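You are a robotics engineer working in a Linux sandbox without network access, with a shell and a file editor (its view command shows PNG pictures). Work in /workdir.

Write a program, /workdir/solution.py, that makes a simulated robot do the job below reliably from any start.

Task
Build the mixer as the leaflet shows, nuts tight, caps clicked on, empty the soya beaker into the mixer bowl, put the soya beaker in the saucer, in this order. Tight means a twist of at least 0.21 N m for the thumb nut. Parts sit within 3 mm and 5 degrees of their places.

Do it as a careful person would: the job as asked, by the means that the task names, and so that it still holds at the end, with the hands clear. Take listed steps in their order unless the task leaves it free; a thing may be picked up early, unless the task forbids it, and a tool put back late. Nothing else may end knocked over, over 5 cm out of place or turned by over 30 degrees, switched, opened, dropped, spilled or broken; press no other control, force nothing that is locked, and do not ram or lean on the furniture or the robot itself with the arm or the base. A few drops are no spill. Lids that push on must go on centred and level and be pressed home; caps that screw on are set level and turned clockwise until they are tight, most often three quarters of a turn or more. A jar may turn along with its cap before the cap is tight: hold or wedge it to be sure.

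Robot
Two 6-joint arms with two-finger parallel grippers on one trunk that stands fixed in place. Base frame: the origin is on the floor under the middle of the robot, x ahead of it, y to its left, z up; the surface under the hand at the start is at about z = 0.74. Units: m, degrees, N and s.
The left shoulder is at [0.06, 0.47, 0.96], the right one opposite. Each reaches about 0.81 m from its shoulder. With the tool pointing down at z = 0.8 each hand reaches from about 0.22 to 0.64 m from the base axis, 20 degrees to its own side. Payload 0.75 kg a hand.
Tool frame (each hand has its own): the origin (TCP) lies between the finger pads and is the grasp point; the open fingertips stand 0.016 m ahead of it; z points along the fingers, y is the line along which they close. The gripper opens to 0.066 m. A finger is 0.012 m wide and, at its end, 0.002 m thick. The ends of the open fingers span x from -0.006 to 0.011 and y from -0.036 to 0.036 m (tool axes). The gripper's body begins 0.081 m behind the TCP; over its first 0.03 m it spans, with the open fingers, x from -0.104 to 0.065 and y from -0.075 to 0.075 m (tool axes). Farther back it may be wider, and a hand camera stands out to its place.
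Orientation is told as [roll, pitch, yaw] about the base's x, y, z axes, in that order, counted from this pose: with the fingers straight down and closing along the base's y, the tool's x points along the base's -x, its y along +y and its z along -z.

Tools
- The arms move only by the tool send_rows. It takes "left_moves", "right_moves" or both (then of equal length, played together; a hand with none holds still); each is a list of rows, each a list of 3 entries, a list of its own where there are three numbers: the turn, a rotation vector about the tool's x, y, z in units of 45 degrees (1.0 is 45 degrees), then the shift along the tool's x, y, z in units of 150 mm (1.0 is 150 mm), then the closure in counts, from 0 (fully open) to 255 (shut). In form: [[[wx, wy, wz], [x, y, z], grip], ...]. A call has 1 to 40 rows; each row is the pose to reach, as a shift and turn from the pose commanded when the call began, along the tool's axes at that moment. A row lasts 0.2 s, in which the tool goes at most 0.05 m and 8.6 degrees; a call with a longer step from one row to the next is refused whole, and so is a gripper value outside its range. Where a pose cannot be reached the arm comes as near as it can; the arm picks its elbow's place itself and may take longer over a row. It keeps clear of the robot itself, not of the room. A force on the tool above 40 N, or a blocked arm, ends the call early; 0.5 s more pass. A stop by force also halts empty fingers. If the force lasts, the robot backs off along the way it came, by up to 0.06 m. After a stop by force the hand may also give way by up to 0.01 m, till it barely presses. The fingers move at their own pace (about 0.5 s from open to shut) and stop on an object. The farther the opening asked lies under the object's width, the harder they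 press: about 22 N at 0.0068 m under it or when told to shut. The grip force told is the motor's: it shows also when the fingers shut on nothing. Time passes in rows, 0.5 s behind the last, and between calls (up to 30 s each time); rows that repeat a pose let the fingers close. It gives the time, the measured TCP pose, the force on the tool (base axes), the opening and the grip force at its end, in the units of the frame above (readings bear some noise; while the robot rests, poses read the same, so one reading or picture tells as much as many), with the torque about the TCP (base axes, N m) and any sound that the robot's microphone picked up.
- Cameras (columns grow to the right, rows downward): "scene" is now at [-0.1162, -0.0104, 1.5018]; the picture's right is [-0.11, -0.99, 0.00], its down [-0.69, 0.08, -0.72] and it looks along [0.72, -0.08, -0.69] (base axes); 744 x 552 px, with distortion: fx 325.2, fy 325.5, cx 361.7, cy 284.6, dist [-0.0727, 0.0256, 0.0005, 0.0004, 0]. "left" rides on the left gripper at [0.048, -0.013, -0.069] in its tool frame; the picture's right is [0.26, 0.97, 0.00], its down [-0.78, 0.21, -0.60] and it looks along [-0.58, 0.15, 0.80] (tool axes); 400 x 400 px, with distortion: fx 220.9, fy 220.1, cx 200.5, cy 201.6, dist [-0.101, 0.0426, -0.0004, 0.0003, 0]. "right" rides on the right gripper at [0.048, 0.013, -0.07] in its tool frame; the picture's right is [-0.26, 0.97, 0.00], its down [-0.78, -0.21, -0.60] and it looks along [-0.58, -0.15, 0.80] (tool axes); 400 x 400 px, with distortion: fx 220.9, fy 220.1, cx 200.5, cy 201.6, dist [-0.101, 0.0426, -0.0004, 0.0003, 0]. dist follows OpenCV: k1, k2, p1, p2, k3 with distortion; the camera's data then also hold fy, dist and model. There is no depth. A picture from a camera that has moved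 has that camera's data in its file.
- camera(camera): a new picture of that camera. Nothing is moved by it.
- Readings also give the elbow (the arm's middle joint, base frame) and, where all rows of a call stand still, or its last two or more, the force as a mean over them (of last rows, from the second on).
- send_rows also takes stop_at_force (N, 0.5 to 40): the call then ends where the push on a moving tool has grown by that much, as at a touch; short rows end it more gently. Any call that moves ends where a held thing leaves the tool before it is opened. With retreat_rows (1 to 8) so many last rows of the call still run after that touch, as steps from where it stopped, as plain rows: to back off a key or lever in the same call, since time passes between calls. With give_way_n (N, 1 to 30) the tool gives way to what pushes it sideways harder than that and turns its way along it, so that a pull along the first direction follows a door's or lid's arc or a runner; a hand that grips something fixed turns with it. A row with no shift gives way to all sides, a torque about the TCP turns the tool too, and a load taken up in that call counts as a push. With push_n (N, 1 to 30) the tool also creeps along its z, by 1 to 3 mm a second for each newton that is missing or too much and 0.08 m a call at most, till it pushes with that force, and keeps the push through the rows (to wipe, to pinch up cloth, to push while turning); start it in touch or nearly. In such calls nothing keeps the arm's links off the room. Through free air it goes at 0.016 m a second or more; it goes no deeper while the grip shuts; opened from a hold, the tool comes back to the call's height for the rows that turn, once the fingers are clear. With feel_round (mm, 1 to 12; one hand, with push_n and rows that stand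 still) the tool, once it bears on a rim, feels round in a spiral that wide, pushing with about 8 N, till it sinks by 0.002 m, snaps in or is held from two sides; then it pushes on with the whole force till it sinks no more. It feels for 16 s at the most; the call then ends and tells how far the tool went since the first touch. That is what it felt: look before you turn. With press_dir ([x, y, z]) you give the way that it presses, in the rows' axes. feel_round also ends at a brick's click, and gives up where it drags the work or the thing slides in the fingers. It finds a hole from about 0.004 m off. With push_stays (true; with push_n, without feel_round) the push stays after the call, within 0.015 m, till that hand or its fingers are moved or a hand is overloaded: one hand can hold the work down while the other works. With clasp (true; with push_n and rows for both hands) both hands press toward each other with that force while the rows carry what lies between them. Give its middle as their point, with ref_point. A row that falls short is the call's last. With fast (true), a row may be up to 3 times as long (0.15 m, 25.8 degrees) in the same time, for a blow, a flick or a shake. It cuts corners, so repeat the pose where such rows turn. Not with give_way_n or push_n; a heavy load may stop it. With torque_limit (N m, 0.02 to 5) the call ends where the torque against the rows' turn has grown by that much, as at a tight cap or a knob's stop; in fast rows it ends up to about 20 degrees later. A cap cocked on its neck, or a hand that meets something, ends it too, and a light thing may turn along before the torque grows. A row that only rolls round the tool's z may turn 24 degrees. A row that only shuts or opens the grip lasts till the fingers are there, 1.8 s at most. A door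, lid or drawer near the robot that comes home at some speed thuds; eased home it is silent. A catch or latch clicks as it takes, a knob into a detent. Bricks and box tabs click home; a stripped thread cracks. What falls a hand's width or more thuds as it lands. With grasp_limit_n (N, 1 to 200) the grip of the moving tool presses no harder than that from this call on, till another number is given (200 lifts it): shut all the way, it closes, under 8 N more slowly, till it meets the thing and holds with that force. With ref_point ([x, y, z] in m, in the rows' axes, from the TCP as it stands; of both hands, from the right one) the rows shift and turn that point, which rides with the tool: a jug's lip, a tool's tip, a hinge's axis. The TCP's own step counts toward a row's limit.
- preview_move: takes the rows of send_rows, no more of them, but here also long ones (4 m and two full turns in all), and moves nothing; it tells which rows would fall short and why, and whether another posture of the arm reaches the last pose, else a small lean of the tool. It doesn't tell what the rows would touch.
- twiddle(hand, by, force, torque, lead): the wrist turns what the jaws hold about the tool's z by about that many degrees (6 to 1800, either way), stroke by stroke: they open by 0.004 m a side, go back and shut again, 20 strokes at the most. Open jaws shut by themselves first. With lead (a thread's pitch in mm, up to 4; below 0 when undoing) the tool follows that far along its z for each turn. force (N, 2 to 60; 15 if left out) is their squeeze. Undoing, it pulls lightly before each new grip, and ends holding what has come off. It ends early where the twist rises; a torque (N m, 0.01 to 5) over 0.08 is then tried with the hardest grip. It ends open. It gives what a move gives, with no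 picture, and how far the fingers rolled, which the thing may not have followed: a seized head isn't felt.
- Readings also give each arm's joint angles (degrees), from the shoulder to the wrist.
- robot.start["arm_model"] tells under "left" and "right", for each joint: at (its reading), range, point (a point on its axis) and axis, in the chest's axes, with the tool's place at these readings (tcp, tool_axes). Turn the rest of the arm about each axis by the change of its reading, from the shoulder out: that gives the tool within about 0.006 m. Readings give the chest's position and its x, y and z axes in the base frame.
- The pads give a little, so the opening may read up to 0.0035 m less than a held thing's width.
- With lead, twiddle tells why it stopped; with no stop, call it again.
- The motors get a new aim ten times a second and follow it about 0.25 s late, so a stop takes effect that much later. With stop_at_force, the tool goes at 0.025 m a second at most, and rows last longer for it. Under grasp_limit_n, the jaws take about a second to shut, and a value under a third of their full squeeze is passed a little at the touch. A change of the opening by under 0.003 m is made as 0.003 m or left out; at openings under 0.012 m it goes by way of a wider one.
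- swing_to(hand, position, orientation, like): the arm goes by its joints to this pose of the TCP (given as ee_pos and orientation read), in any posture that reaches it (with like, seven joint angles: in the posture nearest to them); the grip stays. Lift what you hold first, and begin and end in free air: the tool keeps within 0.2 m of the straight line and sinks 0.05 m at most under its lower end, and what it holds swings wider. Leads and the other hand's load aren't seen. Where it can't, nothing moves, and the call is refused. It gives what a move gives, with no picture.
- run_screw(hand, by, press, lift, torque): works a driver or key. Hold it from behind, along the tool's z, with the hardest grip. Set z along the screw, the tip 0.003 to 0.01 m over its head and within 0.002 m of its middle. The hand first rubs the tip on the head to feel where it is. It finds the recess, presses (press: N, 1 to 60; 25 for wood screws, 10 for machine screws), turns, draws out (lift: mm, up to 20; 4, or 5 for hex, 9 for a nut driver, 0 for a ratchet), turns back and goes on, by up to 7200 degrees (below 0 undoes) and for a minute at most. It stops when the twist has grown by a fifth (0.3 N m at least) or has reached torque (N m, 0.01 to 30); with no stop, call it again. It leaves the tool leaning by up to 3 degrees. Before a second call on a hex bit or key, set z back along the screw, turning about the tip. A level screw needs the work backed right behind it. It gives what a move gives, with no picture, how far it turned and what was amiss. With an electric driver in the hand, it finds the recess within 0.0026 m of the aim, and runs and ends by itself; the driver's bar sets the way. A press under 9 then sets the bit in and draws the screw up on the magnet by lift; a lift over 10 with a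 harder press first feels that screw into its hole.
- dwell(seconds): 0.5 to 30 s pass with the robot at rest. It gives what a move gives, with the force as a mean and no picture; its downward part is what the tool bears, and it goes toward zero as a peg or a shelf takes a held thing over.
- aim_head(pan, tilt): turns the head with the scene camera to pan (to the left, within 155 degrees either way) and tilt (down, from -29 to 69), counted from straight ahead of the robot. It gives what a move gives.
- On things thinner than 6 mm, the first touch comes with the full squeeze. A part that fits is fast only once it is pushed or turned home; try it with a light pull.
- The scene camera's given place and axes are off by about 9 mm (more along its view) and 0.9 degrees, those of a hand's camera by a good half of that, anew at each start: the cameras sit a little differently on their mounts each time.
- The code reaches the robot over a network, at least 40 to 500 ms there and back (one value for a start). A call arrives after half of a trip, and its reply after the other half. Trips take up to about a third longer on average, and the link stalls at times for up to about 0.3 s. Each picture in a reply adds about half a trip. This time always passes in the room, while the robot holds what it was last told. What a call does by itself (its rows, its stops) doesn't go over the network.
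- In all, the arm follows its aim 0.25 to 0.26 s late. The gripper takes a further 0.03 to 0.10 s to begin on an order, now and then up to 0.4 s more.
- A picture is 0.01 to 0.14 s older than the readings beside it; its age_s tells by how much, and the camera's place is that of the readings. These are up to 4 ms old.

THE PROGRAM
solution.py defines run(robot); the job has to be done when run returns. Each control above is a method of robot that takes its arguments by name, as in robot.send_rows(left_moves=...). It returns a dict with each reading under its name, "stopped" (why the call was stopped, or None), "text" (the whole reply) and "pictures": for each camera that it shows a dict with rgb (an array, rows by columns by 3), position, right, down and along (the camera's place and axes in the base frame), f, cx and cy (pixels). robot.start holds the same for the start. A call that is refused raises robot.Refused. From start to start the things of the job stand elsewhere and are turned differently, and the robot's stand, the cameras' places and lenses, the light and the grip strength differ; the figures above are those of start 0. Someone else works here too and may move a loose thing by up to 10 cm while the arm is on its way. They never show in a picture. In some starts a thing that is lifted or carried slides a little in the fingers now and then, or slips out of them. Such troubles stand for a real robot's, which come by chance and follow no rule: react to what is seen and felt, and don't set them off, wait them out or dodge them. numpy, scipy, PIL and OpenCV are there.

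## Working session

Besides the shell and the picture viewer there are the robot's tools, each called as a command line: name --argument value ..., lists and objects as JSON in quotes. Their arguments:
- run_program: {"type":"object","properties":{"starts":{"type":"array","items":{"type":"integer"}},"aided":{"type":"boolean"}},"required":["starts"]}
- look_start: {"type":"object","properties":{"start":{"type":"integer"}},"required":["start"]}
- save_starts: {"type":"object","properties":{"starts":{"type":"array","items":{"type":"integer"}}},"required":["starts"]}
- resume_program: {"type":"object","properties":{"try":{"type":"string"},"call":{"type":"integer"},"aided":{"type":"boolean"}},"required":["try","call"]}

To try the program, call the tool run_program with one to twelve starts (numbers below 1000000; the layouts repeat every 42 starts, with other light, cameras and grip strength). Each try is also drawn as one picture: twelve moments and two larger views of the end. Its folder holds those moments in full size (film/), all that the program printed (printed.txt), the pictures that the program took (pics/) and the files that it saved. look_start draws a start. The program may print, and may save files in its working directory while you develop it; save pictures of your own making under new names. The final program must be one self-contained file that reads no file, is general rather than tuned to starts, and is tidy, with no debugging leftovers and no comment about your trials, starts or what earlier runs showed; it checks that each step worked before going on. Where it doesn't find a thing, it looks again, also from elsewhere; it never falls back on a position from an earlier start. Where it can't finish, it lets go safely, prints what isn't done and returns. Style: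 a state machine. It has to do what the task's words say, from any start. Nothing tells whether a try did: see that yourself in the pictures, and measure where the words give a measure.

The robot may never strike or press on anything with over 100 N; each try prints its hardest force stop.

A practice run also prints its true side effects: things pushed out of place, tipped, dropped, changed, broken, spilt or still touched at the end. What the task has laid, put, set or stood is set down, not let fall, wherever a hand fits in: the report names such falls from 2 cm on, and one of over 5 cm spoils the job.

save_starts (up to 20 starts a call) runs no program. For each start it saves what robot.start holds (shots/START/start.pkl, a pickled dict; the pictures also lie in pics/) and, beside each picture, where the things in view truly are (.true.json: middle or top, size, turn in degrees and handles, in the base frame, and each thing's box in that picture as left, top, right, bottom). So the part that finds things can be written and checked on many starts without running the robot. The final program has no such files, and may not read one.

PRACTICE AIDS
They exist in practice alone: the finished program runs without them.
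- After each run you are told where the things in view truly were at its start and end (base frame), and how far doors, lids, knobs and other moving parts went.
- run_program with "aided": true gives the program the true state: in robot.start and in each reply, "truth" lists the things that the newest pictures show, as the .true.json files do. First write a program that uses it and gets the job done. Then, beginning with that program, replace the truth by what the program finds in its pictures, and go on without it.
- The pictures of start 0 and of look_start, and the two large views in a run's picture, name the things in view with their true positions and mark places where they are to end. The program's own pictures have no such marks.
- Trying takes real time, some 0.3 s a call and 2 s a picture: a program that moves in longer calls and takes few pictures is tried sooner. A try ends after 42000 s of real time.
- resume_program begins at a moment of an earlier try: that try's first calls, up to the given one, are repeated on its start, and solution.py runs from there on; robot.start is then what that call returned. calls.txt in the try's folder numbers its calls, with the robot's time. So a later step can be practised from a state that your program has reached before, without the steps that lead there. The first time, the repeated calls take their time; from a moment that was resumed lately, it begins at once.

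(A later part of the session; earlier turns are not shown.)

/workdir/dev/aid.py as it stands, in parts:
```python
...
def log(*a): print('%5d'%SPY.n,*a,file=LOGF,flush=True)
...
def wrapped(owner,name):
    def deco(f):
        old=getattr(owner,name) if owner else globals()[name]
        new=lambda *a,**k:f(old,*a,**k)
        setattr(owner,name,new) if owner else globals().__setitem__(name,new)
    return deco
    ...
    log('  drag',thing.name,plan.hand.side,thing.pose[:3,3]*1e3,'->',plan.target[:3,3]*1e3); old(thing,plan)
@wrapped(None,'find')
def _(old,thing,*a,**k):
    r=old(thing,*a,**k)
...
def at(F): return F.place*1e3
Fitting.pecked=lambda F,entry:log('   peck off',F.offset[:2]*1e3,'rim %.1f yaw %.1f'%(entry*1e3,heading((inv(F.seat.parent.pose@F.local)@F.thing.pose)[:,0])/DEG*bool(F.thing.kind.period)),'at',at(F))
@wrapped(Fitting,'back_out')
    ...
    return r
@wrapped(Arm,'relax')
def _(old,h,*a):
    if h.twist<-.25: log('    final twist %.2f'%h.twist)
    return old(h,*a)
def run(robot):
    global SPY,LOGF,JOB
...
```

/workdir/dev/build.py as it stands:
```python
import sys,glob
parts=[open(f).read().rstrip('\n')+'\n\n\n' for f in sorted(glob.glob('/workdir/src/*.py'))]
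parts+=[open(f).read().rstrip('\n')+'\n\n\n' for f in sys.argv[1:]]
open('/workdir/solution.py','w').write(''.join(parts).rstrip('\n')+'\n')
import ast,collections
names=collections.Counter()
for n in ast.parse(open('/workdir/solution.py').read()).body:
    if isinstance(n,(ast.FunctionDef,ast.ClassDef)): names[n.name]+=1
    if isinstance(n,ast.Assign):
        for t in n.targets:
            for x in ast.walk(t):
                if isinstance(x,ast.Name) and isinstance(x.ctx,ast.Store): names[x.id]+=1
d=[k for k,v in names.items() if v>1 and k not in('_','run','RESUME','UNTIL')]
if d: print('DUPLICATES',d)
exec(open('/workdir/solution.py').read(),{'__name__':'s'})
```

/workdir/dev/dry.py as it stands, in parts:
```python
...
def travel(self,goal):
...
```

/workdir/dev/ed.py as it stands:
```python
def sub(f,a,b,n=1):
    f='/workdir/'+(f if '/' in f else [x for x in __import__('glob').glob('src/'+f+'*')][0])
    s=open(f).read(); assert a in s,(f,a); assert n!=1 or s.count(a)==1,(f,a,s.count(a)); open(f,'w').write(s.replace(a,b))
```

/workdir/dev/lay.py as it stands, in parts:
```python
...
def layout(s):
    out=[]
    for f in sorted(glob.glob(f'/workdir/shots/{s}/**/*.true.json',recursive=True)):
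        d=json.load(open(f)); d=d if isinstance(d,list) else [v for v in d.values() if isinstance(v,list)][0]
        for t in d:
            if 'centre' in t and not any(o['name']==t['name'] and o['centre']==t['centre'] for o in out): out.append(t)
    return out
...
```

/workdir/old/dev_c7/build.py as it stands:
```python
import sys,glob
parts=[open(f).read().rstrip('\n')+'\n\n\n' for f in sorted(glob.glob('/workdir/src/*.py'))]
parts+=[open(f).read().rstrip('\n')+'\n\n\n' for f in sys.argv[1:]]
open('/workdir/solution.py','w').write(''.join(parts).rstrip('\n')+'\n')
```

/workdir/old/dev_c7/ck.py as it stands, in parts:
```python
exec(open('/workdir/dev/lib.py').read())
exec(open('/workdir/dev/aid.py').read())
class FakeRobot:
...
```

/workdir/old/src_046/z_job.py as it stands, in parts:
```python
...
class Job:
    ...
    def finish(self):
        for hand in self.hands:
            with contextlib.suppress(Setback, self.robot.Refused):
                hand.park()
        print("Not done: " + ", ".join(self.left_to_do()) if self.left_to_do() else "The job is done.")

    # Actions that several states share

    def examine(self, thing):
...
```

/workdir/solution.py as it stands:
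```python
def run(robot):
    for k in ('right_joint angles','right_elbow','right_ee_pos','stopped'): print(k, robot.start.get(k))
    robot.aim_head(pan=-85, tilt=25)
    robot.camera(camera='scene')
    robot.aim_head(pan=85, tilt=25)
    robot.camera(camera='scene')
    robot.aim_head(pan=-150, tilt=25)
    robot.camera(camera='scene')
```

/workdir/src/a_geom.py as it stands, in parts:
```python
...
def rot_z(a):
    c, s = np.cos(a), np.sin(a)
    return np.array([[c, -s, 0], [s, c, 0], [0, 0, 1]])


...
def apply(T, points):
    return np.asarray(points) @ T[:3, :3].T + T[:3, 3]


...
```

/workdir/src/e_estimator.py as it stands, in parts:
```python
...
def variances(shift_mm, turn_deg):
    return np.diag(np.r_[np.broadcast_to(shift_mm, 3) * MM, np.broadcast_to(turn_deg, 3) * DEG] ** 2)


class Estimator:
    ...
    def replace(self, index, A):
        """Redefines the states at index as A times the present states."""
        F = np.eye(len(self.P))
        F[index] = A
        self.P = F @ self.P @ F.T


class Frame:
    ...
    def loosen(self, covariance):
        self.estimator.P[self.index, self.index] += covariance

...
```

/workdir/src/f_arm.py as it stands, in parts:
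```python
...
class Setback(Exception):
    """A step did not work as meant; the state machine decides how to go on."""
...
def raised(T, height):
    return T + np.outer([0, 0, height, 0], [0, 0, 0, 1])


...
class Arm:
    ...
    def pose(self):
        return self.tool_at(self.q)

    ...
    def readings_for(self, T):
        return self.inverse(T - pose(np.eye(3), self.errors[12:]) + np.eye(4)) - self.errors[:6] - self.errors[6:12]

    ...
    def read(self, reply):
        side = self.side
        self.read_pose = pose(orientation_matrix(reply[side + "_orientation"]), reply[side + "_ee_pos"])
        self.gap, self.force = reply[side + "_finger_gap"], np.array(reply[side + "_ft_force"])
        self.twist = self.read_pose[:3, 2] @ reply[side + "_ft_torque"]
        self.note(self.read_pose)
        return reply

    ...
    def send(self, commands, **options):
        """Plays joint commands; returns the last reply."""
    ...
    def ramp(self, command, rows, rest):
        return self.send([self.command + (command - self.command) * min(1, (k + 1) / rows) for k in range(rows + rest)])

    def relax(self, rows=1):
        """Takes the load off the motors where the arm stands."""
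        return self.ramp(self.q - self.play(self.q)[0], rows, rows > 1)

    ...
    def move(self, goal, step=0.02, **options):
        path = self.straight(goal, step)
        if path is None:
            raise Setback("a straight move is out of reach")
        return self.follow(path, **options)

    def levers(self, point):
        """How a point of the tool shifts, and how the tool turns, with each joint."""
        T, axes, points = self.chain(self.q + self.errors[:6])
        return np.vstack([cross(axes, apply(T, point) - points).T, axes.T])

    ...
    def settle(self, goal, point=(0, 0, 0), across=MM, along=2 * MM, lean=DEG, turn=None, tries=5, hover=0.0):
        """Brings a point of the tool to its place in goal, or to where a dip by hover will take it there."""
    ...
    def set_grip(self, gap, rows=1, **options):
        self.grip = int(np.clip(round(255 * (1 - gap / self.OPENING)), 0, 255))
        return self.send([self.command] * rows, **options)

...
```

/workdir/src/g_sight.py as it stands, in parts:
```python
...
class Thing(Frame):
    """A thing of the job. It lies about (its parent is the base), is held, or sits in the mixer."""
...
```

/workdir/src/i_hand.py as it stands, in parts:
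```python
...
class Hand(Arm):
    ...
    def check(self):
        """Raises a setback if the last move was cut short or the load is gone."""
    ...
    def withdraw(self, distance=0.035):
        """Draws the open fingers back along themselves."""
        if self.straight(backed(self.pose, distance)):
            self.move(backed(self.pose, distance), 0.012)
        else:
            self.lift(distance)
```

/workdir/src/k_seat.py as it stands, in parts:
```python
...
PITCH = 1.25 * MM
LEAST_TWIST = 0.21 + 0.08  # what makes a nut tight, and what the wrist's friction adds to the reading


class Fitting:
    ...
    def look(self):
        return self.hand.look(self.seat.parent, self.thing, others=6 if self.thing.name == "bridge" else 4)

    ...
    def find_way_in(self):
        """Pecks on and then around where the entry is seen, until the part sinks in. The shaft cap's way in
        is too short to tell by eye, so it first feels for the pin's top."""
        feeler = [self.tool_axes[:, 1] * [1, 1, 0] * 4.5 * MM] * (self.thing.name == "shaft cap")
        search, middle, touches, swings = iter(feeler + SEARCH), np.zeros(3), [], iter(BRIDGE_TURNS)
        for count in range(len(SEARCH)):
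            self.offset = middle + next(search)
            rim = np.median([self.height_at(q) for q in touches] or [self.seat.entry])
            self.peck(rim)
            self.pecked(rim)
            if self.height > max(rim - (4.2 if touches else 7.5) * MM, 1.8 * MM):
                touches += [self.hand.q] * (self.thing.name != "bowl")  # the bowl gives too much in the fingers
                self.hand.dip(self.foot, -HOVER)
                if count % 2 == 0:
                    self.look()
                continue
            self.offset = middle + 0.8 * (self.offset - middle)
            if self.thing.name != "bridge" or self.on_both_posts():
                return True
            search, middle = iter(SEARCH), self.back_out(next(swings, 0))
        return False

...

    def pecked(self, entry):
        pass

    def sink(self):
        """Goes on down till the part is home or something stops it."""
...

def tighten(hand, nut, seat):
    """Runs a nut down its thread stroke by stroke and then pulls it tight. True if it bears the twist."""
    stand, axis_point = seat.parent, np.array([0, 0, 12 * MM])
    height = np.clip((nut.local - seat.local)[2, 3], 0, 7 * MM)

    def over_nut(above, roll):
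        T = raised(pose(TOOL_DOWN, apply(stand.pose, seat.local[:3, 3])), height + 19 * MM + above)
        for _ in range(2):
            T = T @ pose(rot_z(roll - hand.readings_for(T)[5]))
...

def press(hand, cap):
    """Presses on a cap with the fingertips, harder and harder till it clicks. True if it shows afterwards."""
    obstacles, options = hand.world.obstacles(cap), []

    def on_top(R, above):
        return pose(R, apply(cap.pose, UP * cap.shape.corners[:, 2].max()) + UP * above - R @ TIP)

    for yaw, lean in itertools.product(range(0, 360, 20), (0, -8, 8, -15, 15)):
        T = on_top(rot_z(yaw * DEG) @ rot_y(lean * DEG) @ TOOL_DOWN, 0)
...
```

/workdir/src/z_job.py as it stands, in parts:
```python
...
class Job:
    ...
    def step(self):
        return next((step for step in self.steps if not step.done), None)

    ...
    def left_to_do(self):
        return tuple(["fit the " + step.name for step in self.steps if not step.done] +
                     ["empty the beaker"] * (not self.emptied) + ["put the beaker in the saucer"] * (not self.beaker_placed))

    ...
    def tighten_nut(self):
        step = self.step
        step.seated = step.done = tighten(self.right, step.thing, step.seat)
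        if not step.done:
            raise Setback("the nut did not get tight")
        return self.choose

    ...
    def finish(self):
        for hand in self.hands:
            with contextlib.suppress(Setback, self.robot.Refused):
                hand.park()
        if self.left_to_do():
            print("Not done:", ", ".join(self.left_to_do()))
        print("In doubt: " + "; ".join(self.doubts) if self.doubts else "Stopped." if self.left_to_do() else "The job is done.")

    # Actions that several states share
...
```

```bash
cd /workdir && python - <<'EOF'
exec(open('dev/ed.py').read())
s=open('src/k_seat.py').read()
a=s.index('def tighten('); b=s.index('def press(')
new='''class Tightening:
    """Runs a nut down its thread, stroke by stroke, and pulls it tight."""

    AXIS_POINT = np.array([0, 0, 12 * MM])
    FIRST_ROLL, STROKE = -150 * DEG, 295 * DEG
    OPENING = 0.042

    def __init__(self, hand, nut, seat):
        self.hand, self.nut, self.seat = hand, nut, seat

    @property
    def height(self):
        return np.clip((self.nut.local - self.seat.local)[2, 3], 0, 7 * MM)

    @property
    def gripped(self):
        return 0.023 < self.hand.gap < 0.03

    def goal(self, above=0.0):
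        """The tool's pose over the nut at the beginning of a stroke."""
        T = raised(pose(TOOL_DOWN, apply(self.seat.parent.pose, self.seat.local[:3, 3])), self.height + 19 * MM + above)
        for _ in range(2):
            T = T @ pose(rot_z(self.FIRST_ROLL - self.hand.readings_for(T)[5]))
        return T

    def roll(self, by, step, pitch=0.0, **options):
        hand = self.hand
        start, count = hand.command.copy(), int(abs(by) / step) + 1
        screwing = np.eye(6)[5] - np.eye(6)[1] * pitch / (2 * np.pi) / hand.levers(self.AXIS_POINT)[2, 1]
        hand.send([start + screwing * by * (k + 1) / count for k in range(count)], **options)

    def pull_tight(self):
        """Turns on by little steps. Returns the highest twist that is read while the fingers are on the nut."""
        hand, twist = self.hand, 0.0
        end = min(hand.q[5] + 45 * DEG, hand.HIGHEST[5])
        while hand.command[5] < end and twist < AMPLE_TWIST and self.gripped:
            hand.ramp(hand.command + np.eye(6)[5] * 2.2 * DEG, 1, 1)
            twist = max(twist, -hand.twist * self.gripped)
            if hand.stopped:
                break
        return twist

    def stroke(self):
        """Grips the nut, turns it and lets it go. Returns the twist that it bore, or 0 if it ran freely."""
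        hand, nut = self.hand, self.nut
        hand.settle(self.goal(), self.AXIS_POINT, across=1.2 * MM, along=1.2 * MM)
        hand.check()
        hand.set_grip(0, 2)
        if not self.gripped:
            hand.set_grip(self.OPENING, 2)
            raise Setback("the fingers did not close on the nut")
        if self.height > 6 * MM:
            hand.dip(self.AXIS_POINT, 4 * MM)
        start = hand.q[5]
        self.roll(self.STROKE, 12 * DEG, PITCH, torque_limit=0.15)
        height = max(0.0, self.height - (hand.q[5] - start) / (2 * np.pi) * PITCH)
        twist = self.pull_tight() if hand.stopped else 0.0
        hand.relax()
        hand.set_grip(self.OPENING, 2)
        nut.local = raised(nut.local, height - (nut.local - self.seat.local)[2, 3])
        nut.loosen(variances([0, 0, 1.0], 0))
        return twist

    def run(self):
        """True if the nut bears the twist in two grips in a row, and is then seen down on the bridge."""
        hand, stand, wanted, proofs = self.hand, self.seat.parent, AMPLE_TWIST, 0
        hand.set_grip(self.OPENING)
        hand.travel(self.goal(0.03))
        hand.look(stand, self.nut, others=1)
        hand.settle(self.goal(0.03), self.AXIS_POINT, across=1.5 * MM, along=5 * MM, tries=2)
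        hand.move(self.goal(), 0.01)
        for _ in range(16):
            twist = self.stroke()
            wanted = max(wanted - 0.025 * bool(twist), LEAST_TWIST)
            proofs = proofs + 1 if twist > wanted else 0
            if proofs == 2:
                break
            self.roll(self.FIRST_ROLL - hand.q[5], 22 * DEG)
            hand.check()
            hand.look(stand, self.nut, others=1)
        hand.withdraw()
        hand.look(stand, self.nut)
        return proofs == 2 and self.height < 1.5 * MM


'''
s=s[:a]+new+s[b:]
s=s.replace('''wrist's friction adds to the reading
''','''wrist's friction adds to the reading
AMPLE_TWIST = 0.38  # beyond this the pads walk off the nut
''')
open('src/k_seat.py','w').write(s)
sub('z_job','tighten(self.right, step.thing, step.seat)','Tightening(self.right, step.thing, step.seat).run()')
s=open('dev/aid.py').read()
s=s.replace('''@wrapped(Arm,'relax')
def _(old,h,*a):
    if h.twist<-.25: log('    final twist %.2f'%h.twist)
    return old(h,*a)
''','''@wrapped(Tightening,'pull_tight')
def _(old,T):
    q=T.hand.q[5]; r=old(T); log('    final twist %.2f gap %.1f turned %.0f'%(r,T.hand.gap*1e3,(T.hand.q[5]-q)/DEG)); return r
''')
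open('dev/aid.py','w').write(s)
EOF
cat src/h_x_find.py; cat dryall.sh; grep -n "twist\|torque" dev/dry.py | cut -c1-220
```

```text
# ---------------------------------------------------------------------------
# Finding things in a set of views
# ---------------------------------------------------------------------------

PALE = ("white", "steel")
ON_ITS_SIDE, UPSIDE_DOWN = rot_y(np.pi / 2), rot_y(np.pi)


def mosaic(views, height, measure):
    """The mean over the views, on a level plane, of an image that measure makes with a mask of its valid pixels."""
    points = np.dstack([CELLS, np.full(CELLS.shape[:2], height)])
    total, count = 0.0, 0.3
    for view in views:
        pixels, shown = view.pixels_of(points)
        image, valid = (sample(x.astype(np.float32), pixels) for x in measure(view))
        total, count = total + shown * valid * image, count + shown * valid
    return total / count


def explained(view, world, material):
    """The pixels that known things account for. Other materials may still show on the flat supports."""
    mask, back = np.zeros((view.height, view.width), bool), inv(view.pose)
    for thing in world.things:
        if thing.known:
            T = back @ thing.pose
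            drawn, inside = view.silhouettes.get(thing, (None, None))
            if drawn is None or np.abs(drawn - T).max() > 0.003:
                inside = view.silhouette(thing.shape, T, 2.5 * MM)
                view.silhouettes[thing] = T, inside
            if thing.name in world.SUPPORTS and material != thing.kind.material:
                inside = inside & ~cv2.erode(inside.astype(np.uint8), np.ones((9, 9))).astype(bool)
            mask |= inside
    return mask


def measure_table(world, views):
    """Finds the table's front and right edges as long straight lines with a plain surface beside them."""
    lines = mosaic(views, TABLE_Z, lambda view: (view.busy, ~explained(view, world, "white")))
    for axis, places, along in ((0, np.arange(0.15, 0.35, 0.002), np.arange(-0.55, 0.4, 0.01)),
                                (1, np.arange(-0.76, -0.54, 0.002), np.arange(0.32, 0.7, 0.005))):
        best = 0.0
        for slant in np.arange(-3, 3.1, 0.5) * DEG:
            across = places[:, None] + (along - along.mean()) * slant
            points = np.dstack(np.broadcast_arrays(across, along)[::1 - 2 * axis])
            strength = read_map(lines, points).mean(1)
            drop = strength[:-10] / (np.convolve(strength, np.ones(7) / 7, "valid")[4:] + 0.1)
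            if drop.max() > best:
                best, world.table[0, axis] = drop.max(), across[drop.argmax()].max()
    world.wall = world.table[0, 1] - 0.033


def hints(thing, views, most):
    """Places where the views show the thing's colour, or for a pale thing any edges, that nothing accounts for."""
    kind, world = thing.kind, thing.world

    def measure(view):
        image = view.busy if kind.material in PALE else view.looks(MATERIALS.index(kind.material))
        valid = ~explained(view, world, kind.material)
        return image * valid, 0.3 + 0.7 * valid

    size = np.hypot(*np.ptp(kind.shape.corners, axis=0)[:2]) / 2
    height = np.median(kind.shape.cloud[:, 2]) + TABLE_Z
    evidence = mosaic(views, height, measure) * world.on_table(CELLS, 4 * MM)
    evidence = blur(evidence.astype(np.float32), 0.45 * size / CELL)
    for _ in range(most):
        peak = np.unravel_index(evidence.argmax(), evidence.shape)
        if evidence[peak] < 0.025:
            return
        yield CELLS[peak]
        evidence[np.linalg.norm(CELLS - CELLS[peak], axis=2) < max(0.9 * size, 0.018)] = 0


def best_views(thing, views):
    """The views that show the thing, those that show it largest and most complete first."""
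    points = apply(thing.pose, thing.shape.cloud[::5])
    sizes = []
    for view in views:
        shown, back = view.pixels_of(points)[1], inv(view.pose)
        for shape, T, _ in blockers_for(thing, view.pose):
            shown[shown] = ~shape.hides(inv(T)[:3, 3], apply(inv(T) @ back, points[shown]), -2 * MM)
        sizes.append(shown.mean() ** 2 * (shown.mean() > 0.1) / norm(apply(back, thing.middle)))
    return [views[k] for k in np.argsort(sizes)[::-1] if sizes[k] > 0]


def trial_fit(view, thing, T, covariance):
    """Fits the thing near T without telling the filter. Returns the fit, and the pose on its support."""
    thing.reset(thing.estimator, T, covariance)
    seen_at, A = relative(thing, view)
    spread = thing.estimator.spread(A)
    fit = Fit(view, thing.shape, seen_at, spread, blockers_for(thing, view.pose))
    share = covariance @ A[:, thing.index].T @ np.linalg.inv(spread)
    return fit, nudged(T, share @ pose_gap(fit.pose, seen_at))


def merit(fit, kind):
    """How well a fit bears the thing out: by its edges, and by its colour unless it is pale."""
    return fit.support * (1 if kind.material in PALE else 0.5 + 0.5 * soft(fit.likeness, 0.1, 0.6))


def borne_out(thing, T, views):
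    """The mean merit of a pose in the views, where a single view counts for less, and the pose made better."""
    total, weight, reach = 0.0, 2.0, 3 + 0.02 * thing.shape.radius / MM
    for view in views:
        fit, fitted = trial_fit(view, thing, T, variances([reach, reach, 0.2], [0.05, 0.05, 4]))
        total, weight = total + merit(fit, thing.kind) * np.sqrt(fit.length), weight + np.sqrt(fit.length)
        T = fitted if fit.support > 0.6 else T
    return total / weight, T


def turns_to_try(thing):
    """The ways it may rest, each with the doubt in its heading."""
    kind = thing.kind
    headings = (-15, 0, 15) if thing.name == "leaflet" else range(0, round(kind.period / DEG) or 1, 30)
    turns = [(rot_z(yaw * DEG), 14 if kind.period else 0.05) for yaw in headings]
    return turns + [(rot_z(yaw * DEG) @ ON_ITS_SIDE, 14) for yaw in range(0, 180, 30) if kind.topples]


def at_rest(thing, R, xy):
    return resting_pose(thing.shape, R, xy, thing.world.floor_at(xy))


def settled(thing, T):
    """The pose in which a thing comes to rest from T: on an end or on its side, whichever is nearer."""
    level = T[:3, 2] * ([0, 0, 1] if abs(T[2, 2]) > 0.6 else [1, 1, 0]) if thing.kind.topples else UP
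    return at_rest(thing, rot_between(T[:3, 2], level) @ T[:3, :3], apply(T, thing.shape.centre)[:2])


def find(thing, views, enough=0.55, most=8):
    """Looks for a thing all over the views, and tells the filter where it is. True if it is found."""
    kind, shape, estimator = thing.kind, thing.shape, thing.estimator
    last, reach = thing.pose, 3 + 0.2 * shape.radius / MM
    lenience = 0.08 * (shape.radius > 0.1)  # a large outline is not matched by chance
    thing.known, best = False, (0.0, None)
    for view in views:
        view.cache.clear()
    for xy in hints(thing, views, most):
        thing.reset(estimator, at_rest(thing, np.eye(3), xy), np.zeros((6, 6)))
        showing, tried = best_views(thing, views)[:4], []
        for view, (R, yaw) in itertools.product(showing[:2], turns_to_try(thing)):
            fit, T = trial_fit(view, thing, at_rest(thing, R, xy), variances([reach, reach, 0.2], [0.05, 0.05, yaw]))
            tried.append((merit(fit, kind), at_rest(thing, T[:3, :3], apply(T, shape.centre)[:2])))
        for _, T in sorted(tried, key=first, reverse=True)[:3]:
            best = max(best, borne_out(thing, T, showing), key=first)
        if best[0] > 0.72 - lenience:
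            break
    thing.merit, thing.examined = best[0], False
    found = best[0] > enough - lenience
    thing.reset(estimator, best[1] if found else last, variances([reach / 2, reach / 2, 0.2], [0.05, 0.05, 5]))
    if found:
        thing.known = thing.name == "leaflet" or any([observe(view, thing) for view in best_views(thing, views)])
    return thing.known


def find_caught(thing, seat, views):
    """Looks for a dropped part on the mixer: in its seat or held up over it. The bridge may also
    hang on the shaft, rolled off the posts' tops or fallen across the bowl."""
    seated, tried = pose(rot_z(heading(thing.pose[:, 0])), apply(seat.parent.pose, seat.local[:3, 3])), []
    guesses = [pose(p=UP * height) for height in np.linspace(0, min(seat.entry, 0.028), 5)]
    if thing.name == "bridge":
        guesses += [pose(rot_x(roll * DEG), np.array([0, -0.1 * roll, 25]) * MM) for roll in (-45, -30, -15, 15, 30, 45)]
        guesses += [pose(rot_z(turn * DEG), UP * -22 * MM) for turn in range(12, 180, 12)]
    for guess in guesses:
        T, score = seated @ guess, 0.0
        for view, doubt in zip(views * 2, (6, 4, 2, 2)):
            fit, T = trial_fit(view, thing, T, variances(doubt / 2, doubt))
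            score += merit(fit, thing.kind) / 2 * (doubt == 2)
        tried.append((score, T))
    score, T = max(tried, key=first)
    thing.reset(thing.estimator, T, variances(2, 2))
    thing.merit = score
    thing.known = score > 0.62 and any([observe(view, thing) for view in views])
    if thing.known:
        thing.attach(seat.parent)
    return thing.known


def end_evidence(view, thing, T):
    """Above zero if the end that faces the camera looks as it should at T. The tops of caps and nuts
    are plain; underneath, a cap has a dark hole and a nut the edges of a collar."""
    radii = {"nut": (7, 8, 9), "crank cap": (1.2, 5.8), "shaft cap": (1.2, 5.8)}.get(thing.name)
    if not radii:
        return 0.0
    rings = np.multiply.outer(radii, [rot_z(a * DEG)[:, 0] * MM for a in range(0, 360, 30)])
    toward = unit(apply(inv(T), [0, 0, 0]) - thing.shape.centre)[2]
    pixels = view.project(apply(T, rings + UP * thing.shape.corners[:, 2].max() * (toward > 0)))
    if thing.name == "nut":
        underside = soft(sample(view.busy.astype(np.float32), pixels).mean(), 0.2, 0.4)
    else:
        underside = soft(np.divide(*np.median(sample(view.level, pixels).sum(2), axis=1)), 0.8, 0.45)
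    return soft(abs(toward), 0.25, 0.45) * view.shows(pixels).all() * (1 - 2 * underside) * np.sign(toward)


def make_out(thing, views):
    """Decides from close views which way up a thing is and whether it leans. False if it isn't there."""
    kind, shape, start, middle = thing.kind, thing.shape, thing.pose, thing.middle
    leans = [np.eye(3)] + [rot_exp(rot_z(a * DEG)[:, 0] * 25 * DEG) for a in range(0, 360, 60)]
    tried = []
    for lean, flip in itertools.product(leans, (np.eye(3), UPSIDE_DOWN)):
        R, score = lean @ start[:3, :3] @ flip, 0.02 * flip[2, 2]
        T = pose(R, middle - R @ shape.centre)
        for view, doubt in zip(views * 2, (12, 6, 3, 3)):
            fit, T = trial_fit(view, thing, T, variances([doubt / 4, doubt / 4, 1.5], doubt))
            if doubt == 3:
                score += (merit(fit, kind) + 0.3 * end_evidence(view, thing, fit.pose)) / 2
        tried.append((score - 0.04 * soft(leaning(T), 5 * DEG, 12 * DEG), T))
    score, T = max(tried, key=first)
    if thing.name == "sleeve" and T[2, 2] < 0:
        T = T @ pose(UPSIDE_DOWN, 2 * shape.centre)
    doubt = variances([2, 2, 1.5], 3)
    if leaning(T) < 7 * DEG:
        T, doubt = settled(thing, T), variances([2, 2, 0.2], [0.05, 0.05, 4])
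    thing.reset(thing.estimator, T, doubt)
    thing.merit = score
    thing.known = thing.examined = score > 0.55 and any([observe(view, thing) for view in views])
    return thing.known


def leaning(T):
    """How far a round thing is from standing on an end or lying on its side."""
    return abs(wrap(angle_between(T[:3, 2], UP), np.pi / 2))
#!/bin/bash
# dryall.sh starts... -> /tmp/dry/N.txt
mkdir -p /tmp/dry; cd /workdir; printf '%s\n' "$@" | xargs -P2 -I{} sh -c 'V=1 timeout 900 python dev/dry.py {} > /tmp/dry/{}.txt 2>&1'
for s in "$@"; do tail -1 /tmp/dry/$s.txt | cut -c1-${W:-300}; done
16:    if 'torque_limit' in o: self.stopped='torque'; self.q[5]-=1; self.command[5]-=1
17:    self.twist=-.45; self.clicked=True; return {}
```

```bash
cd /workdir && python - <<'EOF'
exec(open('dev/ed.py').read())
sub('h_x_find','''    thing.merit, thing.examined = best[0], False
    found = best[0] > enough - lenience
''','''    found, thing.examined = best[0] > enough - lenience, False
''')
s=open('src/h_x_find.py').read().replace("    thing.merit = score\n",""); open('src/h_x_find.py','w').write(s)
sub('k_seat','''            self.pecked(rim)
''','')
sub('k_seat','''    def pecked(self, entry):
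        pass

''','')
s=open('dev/aid.py').read()
s=s.replace("Fitting.pecked=lambda F,entry:log(","@wrapped(Fitting,'peck')\ndef _(old,F,entry): old(F,entry); log(")
s=s.replace("@wrapped(None,'find')\n","""_reset=Thing.reset
def _sniff(self,*a):
    l=sys._getframe(1).f_locals if sys._getframe(1).f_code.co_name in('find','find_caught','make_out') else None
    if l: self.merit=l['score'] if 'score' in l else l['best'][0]
    return _reset(self,*a)
Thing.reset=_sniff; Thing.merit=0
@wrapped(None,'find')
""")
open('dev/aid.py','w').write(s)
sub('z_job','''        if self.left_to_do():
            print("Not done:", ", ".join(self.left_to_do()))
        print("In doubt: " + "; ".join(self.doubts) if self.doubts else "Stopped." if self.left_to_do() else "The job is done.")
''','''        print("Not done: " + ", ".join(self.left_to_do()) if self.left_to_do() else "The job is done.")
        for doubt in self.doubts:
            print("In doubt:", doubt)
''')
EOF
grep -n "merit\b" src/*.py | grep -v "merit(" ; F=0 ./dryall.sh 3 5; cat src/j_carry.py
```

```text
src/h_x_find.py:101:    """The mean merit of a pose in the views, where a single view counts for less, and the pose made better."""
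3 OK t65 mem 176 rows 5364 [ 413 -126  137] pulls 4 moves 4 
5 OK t62 mem 172 rows 5355 [ 415 -119  -46] pulls 4 moves 3 ['beaker:l4.6>(335,280)']
# ---------------------------------------------------------------------------
# Carrying: choosing a grasp that suits both ends of the way, picking up, setting down
# ---------------------------------------------------------------------------

Plan = namedtuple("Plan", "cost hand grasp opening back target")
LIFT = 0.035
HOVER = 4 * MM
HOPELESS = 25.0
SAUCER_FLOOR = 4.5 * MM


def meets_table(T):
    """A quick test of tool poses: whether the gripper's body, its camera or a fingertip would be in the table."""
    corners = np.array([(-108, 80, -76), (-108, -80, -76), (72, 80, -76), (72, -80, -76), (72, 0, -60), (9, 0, 16)]) * MM
    return (T[..., 2, :3] @ corners.T).min(-1) + T[..., 2, 3] < TABLE_Z - 2 * MM


def carrying_costs(hand, ways, start, targets, rise, finesse, extra=None):
    """How awkward it is for the arm to go with each grasp (rows) from start to each target (columns).
    extra gives a further cost for the tool's poses at the targets."""
    at_start = start @ np.array([way.entry for way in ways])
    cost = (0.5 * hand.strain(at_start) + 0.1 * hand.strain(raised(at_start, LIFT)) + 0.3 * hand.view_cost(at_start) +
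            [0.3 * (way.lean / 45) ** 2 + 0.5 * way.pinch.rough for way in ways])
    costs, good = np.full((len(ways), len(targets)), np.inf), np.flatnonzero(np.isfinite(cost) & ~meets_table(at_start))
    for some in np.array_split(good, len(good) * len(targets) // 50000 + 1):
        at_end = targets[None] @ np.array([way.held for way in ways])[some, None]
        roll = hand.readings_for(at_end)[..., 5] - hand.readings_for(at_start[some])[:, None, 5]
        costs[some] = cost[some, None] + 0.05 * np.abs(roll) + finesse * (
            0.5 * hand.strain(at_end) + 0.5 * hand.strain(raised(at_end, rise)) + hand.view_cost(at_end) +
            2 * (1 + at_end[..., 2, 2])) + (extra(at_end) if extra else 0) + np.where(meets_table(at_end), np.inf, 0)
    return costs


def exit_room(hand, around, T, pinch, rise):
    """How near the hand comes to other things as it comes down to T, opens and draws back."""
    opening = min(pinch.width + 8 * MM, hand.OPENING)
    poses = [raised(T, height) for height in (0, rise / 2, rise)] + [backed(T, 0.025)]
    return min(hand.clearance(around, P, opening, False) for P in poses)


def carries_level(hand, A, B):
    """Whether the hand can get from A to B, high over the table, without tipping what it holds."""
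    def top(T, height, pull):
        return pose(T[:3, :3], np.r_[T[:2, 3] + unit(hand.shoulder[:2] - T[:2, 3]) * pull, height])

    return any(any(hand.level_ways(top(A, height, pull), top(B, height, pull)))
               for height in (0.98, 1.05) for pull in (0, 0.04))


def plan_carry(hands, thing, start, targets, rise, extra=None, rough=False, foresee=False):
    """The best way to take the thing from start to one of the targets, coming down from rise above it."""
    world, targets, ways = thing.world, np.array(targets), list(grasps(thing.kind, start, rough))
    if not ways:
        return None
    costs = np.array([carrying_costs(hand, ways, start, targets, rise, 0.4 if rough else 1, extra) for hand in hands])
    costs += 1.5 * np.array([[thing.failures(start[:3, :3] @ way.entry[:3, :3])] for way in ways])
    apart = [thing] if thing.loose else [thing, world["paddle"]]  # its shaft leans with what hangs on it
    around, near_start = world.obstacles(thing), world.obstacles(*apart, foresee=foresee)
    everything = world.obstacles(*apart, foresee=foresee)
    everything.add(thing.shape, start)
    entries, exits, best = {}, {}, None
    for h, i, j in zip(*np.unravel_index(np.argsort(costs, None)[:np.isfinite(costs).sum()], costs.shape)):
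        hand, way, cost = hands[h], ways[i], costs[h, i, j]
        if best and cost > best.cost or len(exits) > 500:
            break
        if (h, i) not in entries:
            entries[h, i] = hand.access(start @ way.entry, way.pinch, near_start, everything)
        if entries[h, i]:
            end = raised(targets[j] @ way.held, 2 * MM * rough)
            key = h, way.pinch.width, np.round(end, 2).tobytes()
            if key not in exits:
                exits[key] = exit_room(hand, around, end, way.pinch, rise)
            opening, back, side = entries[h, i]
            cost += 4 * soft(side, 4.5 * MM, MM) + 0.3 * (soft(exits[key], 6 * MM, 0) + soft(opening - way.pinch.width, 0.02, 0))
            if exits[key] > 0.3 * MM and (not best or cost < best.cost) and (
                    not thing.kind.vessel or carries_level(hand, start @ way.held, end)):
                best = Plan(cost, hand, way, opening, back, targets[j])
    return best


def free_spots(thing, R, room_map, shoulder, most):
    """Poses, with their costs, in which the thing may be put aside, turned by R."""
    shape, xy = thing.shape, CELLS[::3, ::3].reshape(-1, 2)
    footprint = (shape.cloud[::max(1, len(shape.cloud) // 60)] - shape.centre) @ R[:2].T
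    room = read_map(room_map, xy[:, None] + footprint).min(1)
    reach = np.linalg.norm(xy - shoulder[:2], axis=1)
    costs = 0.5 * ((reach - 0.42) / 0.12) ** 2 + 2 * soft(room, 0.05, 0.012) ** 2 + soft(xy[:, 0], 0.32, 0.26)
    costs[(room < 0.012) | (xy[:, 0] < 0.27) | (reach > 0.72)] = np.inf
    for _ in range(most):
        k = costs.argmin()
        if np.isfinite(costs[k]):
            yield costs[k], resting_pose(shape, R, xy[k], TABLE_Z)
            costs[np.linalg.norm(xy - xy[k], axis=1) < 0.06] = np.inf


def ways_to_rest(thing):
    """Upright, and on its side as well unless it stands upright now; in every heading that matters.
    A thing that leans or stands on its head need only be tipped so far that it settles by itself."""
    kind, upright = thing.kind, thing.pose[2, 2]
    turns = [rot_z(yaw * DEG) for yaw in range(0, round(kind.period / DEG) or 1, 15)]
    if kind.topples and upright < 0.9:
        tipped = rot_y((16 if upright > 0.5 else 90 if upright > -0.7 else 102) * DEG)
        turns += [rot_z(yaw * DEG) @ tipped for yaw in range(0, 360, 30)]
    return turns


def plan_staging(hands, thing, finisher, targets, rise, extra=None):
    """The best way to put the thing where it is handier for the finishing hand to take it on to the targets.
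    The plan's cost is that of both ways."""
    room_map, targets, spots = thing.world.room_map(thing), np.array(targets), []
    for R in ways_to_rest(thing):
        ways = list(grasps(thing.kind, settled(thing, pose(R))))
        for cost, T in free_spots(thing, R, room_map, finisher.shoulder, 60 if not thing.kind.period and R[2, 2] > 0.99 else 8):
            some = targets[::1 if extra else 1 + len(targets) // 12]
            onward = carrying_costs(finisher, ways, settled(thing, T), some, rise, 1, extra).min()
            spots.append([cost + min(onward, HOPELESS - 5 * T[2, 2]), T, cost, False])
    for _ in range(12):
        spots = sorted(spots, key=first)[:150]
        poses = [(T, spot) for spot in spots for T in thing.kind.alike(spot[1])]
        plan = spots and plan_carry(hands, thing, thing.pose, [T for T, _ in poses], LIFT,
                                    lambda _: np.array([spot[0] for _, spot in poses]), rough=True)
        if not plan:
            return None
        spot = next(spot for T, spot in poses if (T == plan.target).all())
        if spot[3]:
            break
        onward = plan_carry([finisher], thing, settled(thing, spot[1]), targets, rise, extra, foresee=True)
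        cost = spot[2] + (onward.cost if onward else HOPELESS - 5 * spot[1][2, 2])
        plan, worse = plan._replace(cost=plan.cost + cost - spot[0]), cost > spot[0] + 0.7
        spot[0], spot[3] = cost, True
        if not worse:
            break
    return plan


def remoteness(hands, point):
    """How far a point lies too far out, or too close to the trunk, for an easy grasp."""
    return max(min(norm((point - hand.shoulder)[:2]) for hand in hands) - 0.62, 0.28 - point[0], 0)


def plan_drag(hands, thing):
    """A way to drag a thing toward the wrist, in from afar or out from beside the stand:
    pinched anyhow, or the bridge by shut fingers in its hub."""
    world, hooked, options = thing.world, thing.name == "bridge", []
    around, everything = world.obstacles(thing), world.obstacles()

    def trouble(point):
        return remoteness(hands, point) + 0.6 * max(0, 0.1 - plate_distances(place_of(world["stand"].pose), point[None, :2])[0])

    points = np.unique([pinch.point for pinch in thing.kind.pinches[:1 if hooked else None]], axis=0)
    for point, yaw, lean in itertools.product(apply(thing.pose, points), ALL_ROUND, (15, 30, 38, 44, 48, -15, -30)):
        R = rot_z(yaw * DEG) @ rot_y(-lean * DEG) @ TOOL_DOWN
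        T = pose(R, point - R @ [PAD_X, 0, 10 * MM])
        T = raised(T, world.floor_at(thing.middle) + 2.5 * MM - apply(T, hand_shape(0).corners)[:, 2].min())
        for hand, length in itertools.product(hands, (0.02, 0.04, 0.07)):
            shift = np.r_[-unit(R[:2, 2]) * length, 0, 0, 0, 0]
            gain = trouble(thing.middle) - trouble(thing.middle + shift[:3])
            gain = max(gain, remoteness(hands, thing.middle) - remoteness(hands, thing.middle + shift[:3]))
            if gain > 0.01 and hand.solve(T, -DEG) is not None and hand.solve(nudged(T, shift), DEG) is not None:
                cost = np.abs(hand.readings_for(T)[[1, 5]]) @ [2, 0.1] + length - 20 * gain
                options += [(cost - 20 * opening, hand, T, shift, opening) for opening in ([0] if hooked else [0.06, 0.042])]
    for cost, hand, T, shift, opening in sorted(options, key=first):
        ways = [(nudged(T, shift * share), raised(nudged(thing.pose, shift * share), 4 * MM)) for share in (0.3, 0.6, 1)]
        if (hand.clearance(around if hooked else everything, T, opening) > MM and hand.solve(backed(T, 0.04)) is not None and
                all(min(hand.clearance(around, P, opening), around.clearance(thing.shape, Q)) > MM for P, Q in ways)):
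            entry = inv(thing.pose) @ T
            return Plan(cost, hand, Grasp(entry, entry, None, 0), opening, 0.04, nudged(thing.pose, shift))
    return None


def drag(thing, plan):
    """Drags the thing along the table. It may turn in the fingers, so it has to be found anew."""
    hand, shift = plan.hand, np.r_[(plan.target - thing.pose)[:2, 3], 0, 0, 0, 0]
    reach_for(thing, plan)
    hand.set_grip(0, 2)
    thing.reset(thing.estimator, plan.target, variances(10, 10))
    thing.known = thing.examined = False
    hand.move(nudged(hand.pose, shift), 0.006)
    hand.set_grip(plan.opening, 2)
    hand.withdraw()


def reach_for(thing, plan):
    """Brings the fingers round the thing, looking at it twice on the way."""
    hand, planned = plan.hand, thing.pose

    def goal(back):
        return backed(thing.pose @ plan.grasp.entry, back)

    def confirm():
        seen = hand.look(thing, others=2) or hand.look(thing, others=0)
        if not seen or norm(thing.pose[:3, 3] - planned[:3, 3]) > 12 * MM:
            thing.known = not thing.loose
            raise Setback("the %s is not where it was seen" % thing.name)
        if thing.loose and end_evidence(hand.view, thing, inv(hand.view.pose) @ thing.pose) < -0.9:
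            thing.local = thing.local @ pose(UPSIDE_DOWN, 2 * thing.shape.centre)
            raise Setback("the %s is the other way round" % thing.name)

    hand.set_grip(plan.opening)
    hand.travel(goal(plan.back))
    confirm()
    hand.settle(goal(plan.back), across=2.5 * MM, along=8 * MM, lean=3 * DEG, tries=2)
    hand.move(goal(0.018))
    hand.check()
    confirm()
    hand.settle(goal(0.018), across=1.2 * MM, along=5 * MM, lean=1.5 * DEG, tries=3)
    thing.failed.append(goal(0)[:3, :3])
    hand.move(goal(0), 0.01)
    hand.check()
    if (hand.pose - goal(0))[2, 3] > 6 * MM:
        thing.examined = False
        raise Setback("the fingers are held up at the %s" % thing.name)
    hand.settle(goal(0), across=1.2 * MM, along=1.0 * MM, lean=1.5 * DEG, tries=3)
    hand.check()


def take_hold(thing, plan):
    reach_for(thing, plan)
    plan.hand.take(thing, plan.grasp)
    thing.failed.clear()


def pick_up(thing, plan):
    hand, world, start = plan.hand, thing.world, thing.pose
    take_hold(thing, plan)
    if thing.name == "sleeve" and start[2, 2] > 0.9 and start[2, 3] > TABLE_Z + 4 * MM:
        world.pegs.append((PEG, start))
    for other in world.standing():
        if other.loose and leaning(other.pose) > 5 * DEG:
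            other.examined = False
    hand.lift(LIFT)
    hand.check()
    hand.look(thing, others=1)


def resting_tool_pose(thing, target, tool_axes):
    """The tool's pose, near the planned turn tool_axes, that holds the thing as it would rest at target."""
    R = target[:3, :3] if thing.kind.period else tool_axes @ thing.local[:3, :3]
    R = rot_between(R[:, 2], target[:3, 2]) @ R
    return pose(R, apply(target, thing.shape.centre) - R @ thing.shape.centre) @ inv(thing.local)


def set_down(hand, target, tool_axes, support=None):
    """Lowers what the hand holds till it rests at target, lets go and draws back."""
    thing, around = hand.held, [support] if support else []
    local = inv(support.pose) @ target if support else target

    def goal(height):
        return raised(resting_tool_pose(thing, support.pose @ local if support else local, tool_axes), height)

    hand.travel(goal(LIFT))
    if not hand.look(*around, thing) and support and support.missed:
        support.known = False
        raise Setback("the %s is not where it was seen" % support.name)
    hand.move(goal(HOVER + 2 * MM), 0.01)
    hand.check()
    foot = apply(thing.local, thing.shape.centre)
    hand.settle(goal(0), foot, across=2 * MM, along=3 * MM, lean=1.5 * DEG, tries=3, hover=HOVER + 2 * MM)
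    for _ in range(3):
        aim = min(apply(hand.pose, foot)[2], apply(goal(0), foot)[2]) - 6 * MM
        hand.dip(foot, apply(hand.pose, foot)[2] - aim)
        hand.check()
        if apply(hand.pose, foot)[2] > aim + 2.5 * MM:
            break
    hand.relax()
    hand.let_go()
    thing.reset(thing.estimator, raised(settled(thing, thing.pose), SAUCER_FLOOR * bool(support)),
                variances([2.5, 2.5, 0.2 + bool(support)], [0.05, 0.05, 3]))
    hand.withdraw()
    thing.known = hand.look(thing)
    thing.examined = thing.known and target[2, 2] > 0.99


def easiest_target(hand, targets, support):
    """Of the poses in which the held thing may be set on a support, the one that suits the arm best, and the tool's axes."""
    obstacles = hand.world.obstacles(support)
    tools = np.array(targets) @ inv(hand.held.local)
    costs = hand.strain(tools) + hand.strain(raised(tools, LIFT)) + hand.view_cost(tools)
    for k in np.argsort(costs)[:np.isfinite(costs).sum()]:
        if exit_room(hand, obstacles, tools[k], hand.pinch, LIFT) > 0 and hand.route(raised(tools[k], LIFT)):
            return targets[k], tools[k][:3, :3]
    raise NoWay("the %s can't be set down as it is held" % hand.held.name)


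def put_aside(hand):
    """Sets what the hand holds on a free spot: upright if that can be done, else the way up that it was taken."""
    thing, world = hand.held, hand.world
    room_map, obstacles, options = world.room_map(), world.obstacles(), []
    taken = settled(thing, hand.taken_at)[:3, :3]
    rests = [taken, rot_between(taken[:, 2], UP) @ taken] if abs(taken[2, 2]) < 0.5 else [taken]
    for yaw, rest in itertools.product(range(0, 360, 20), rests):
        R = rot_z(yaw * DEG) @ rest
        for cost, target in free_spots(thing, R, room_map, hand.shoulder, 12):
            T = target @ inv(thing.local)
            options.append((cost + hand.strain(T) + hand.strain(raised(T, LIFT)) - R[2, 2], target, T))
    options = sorted((option for option in options if option[0] < np.inf), key=first)
    for overhang, (_, target, T) in itertools.product((3 * MM, 12 * MM), options):
        if exit_room(hand, obstacles, raised(T, overhang), hand.pinch, LIFT) > 0 and hand.route(raised(T, LIFT)):
            return set_down(hand, target, T[:3, :3])
    raise Setback("there is no free spot for the %s" % thing.name)
```

```bash
cd /workdir
python dev/build.py dev/aid.py && du -sh runs
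```

```text
2.6G	runs
```

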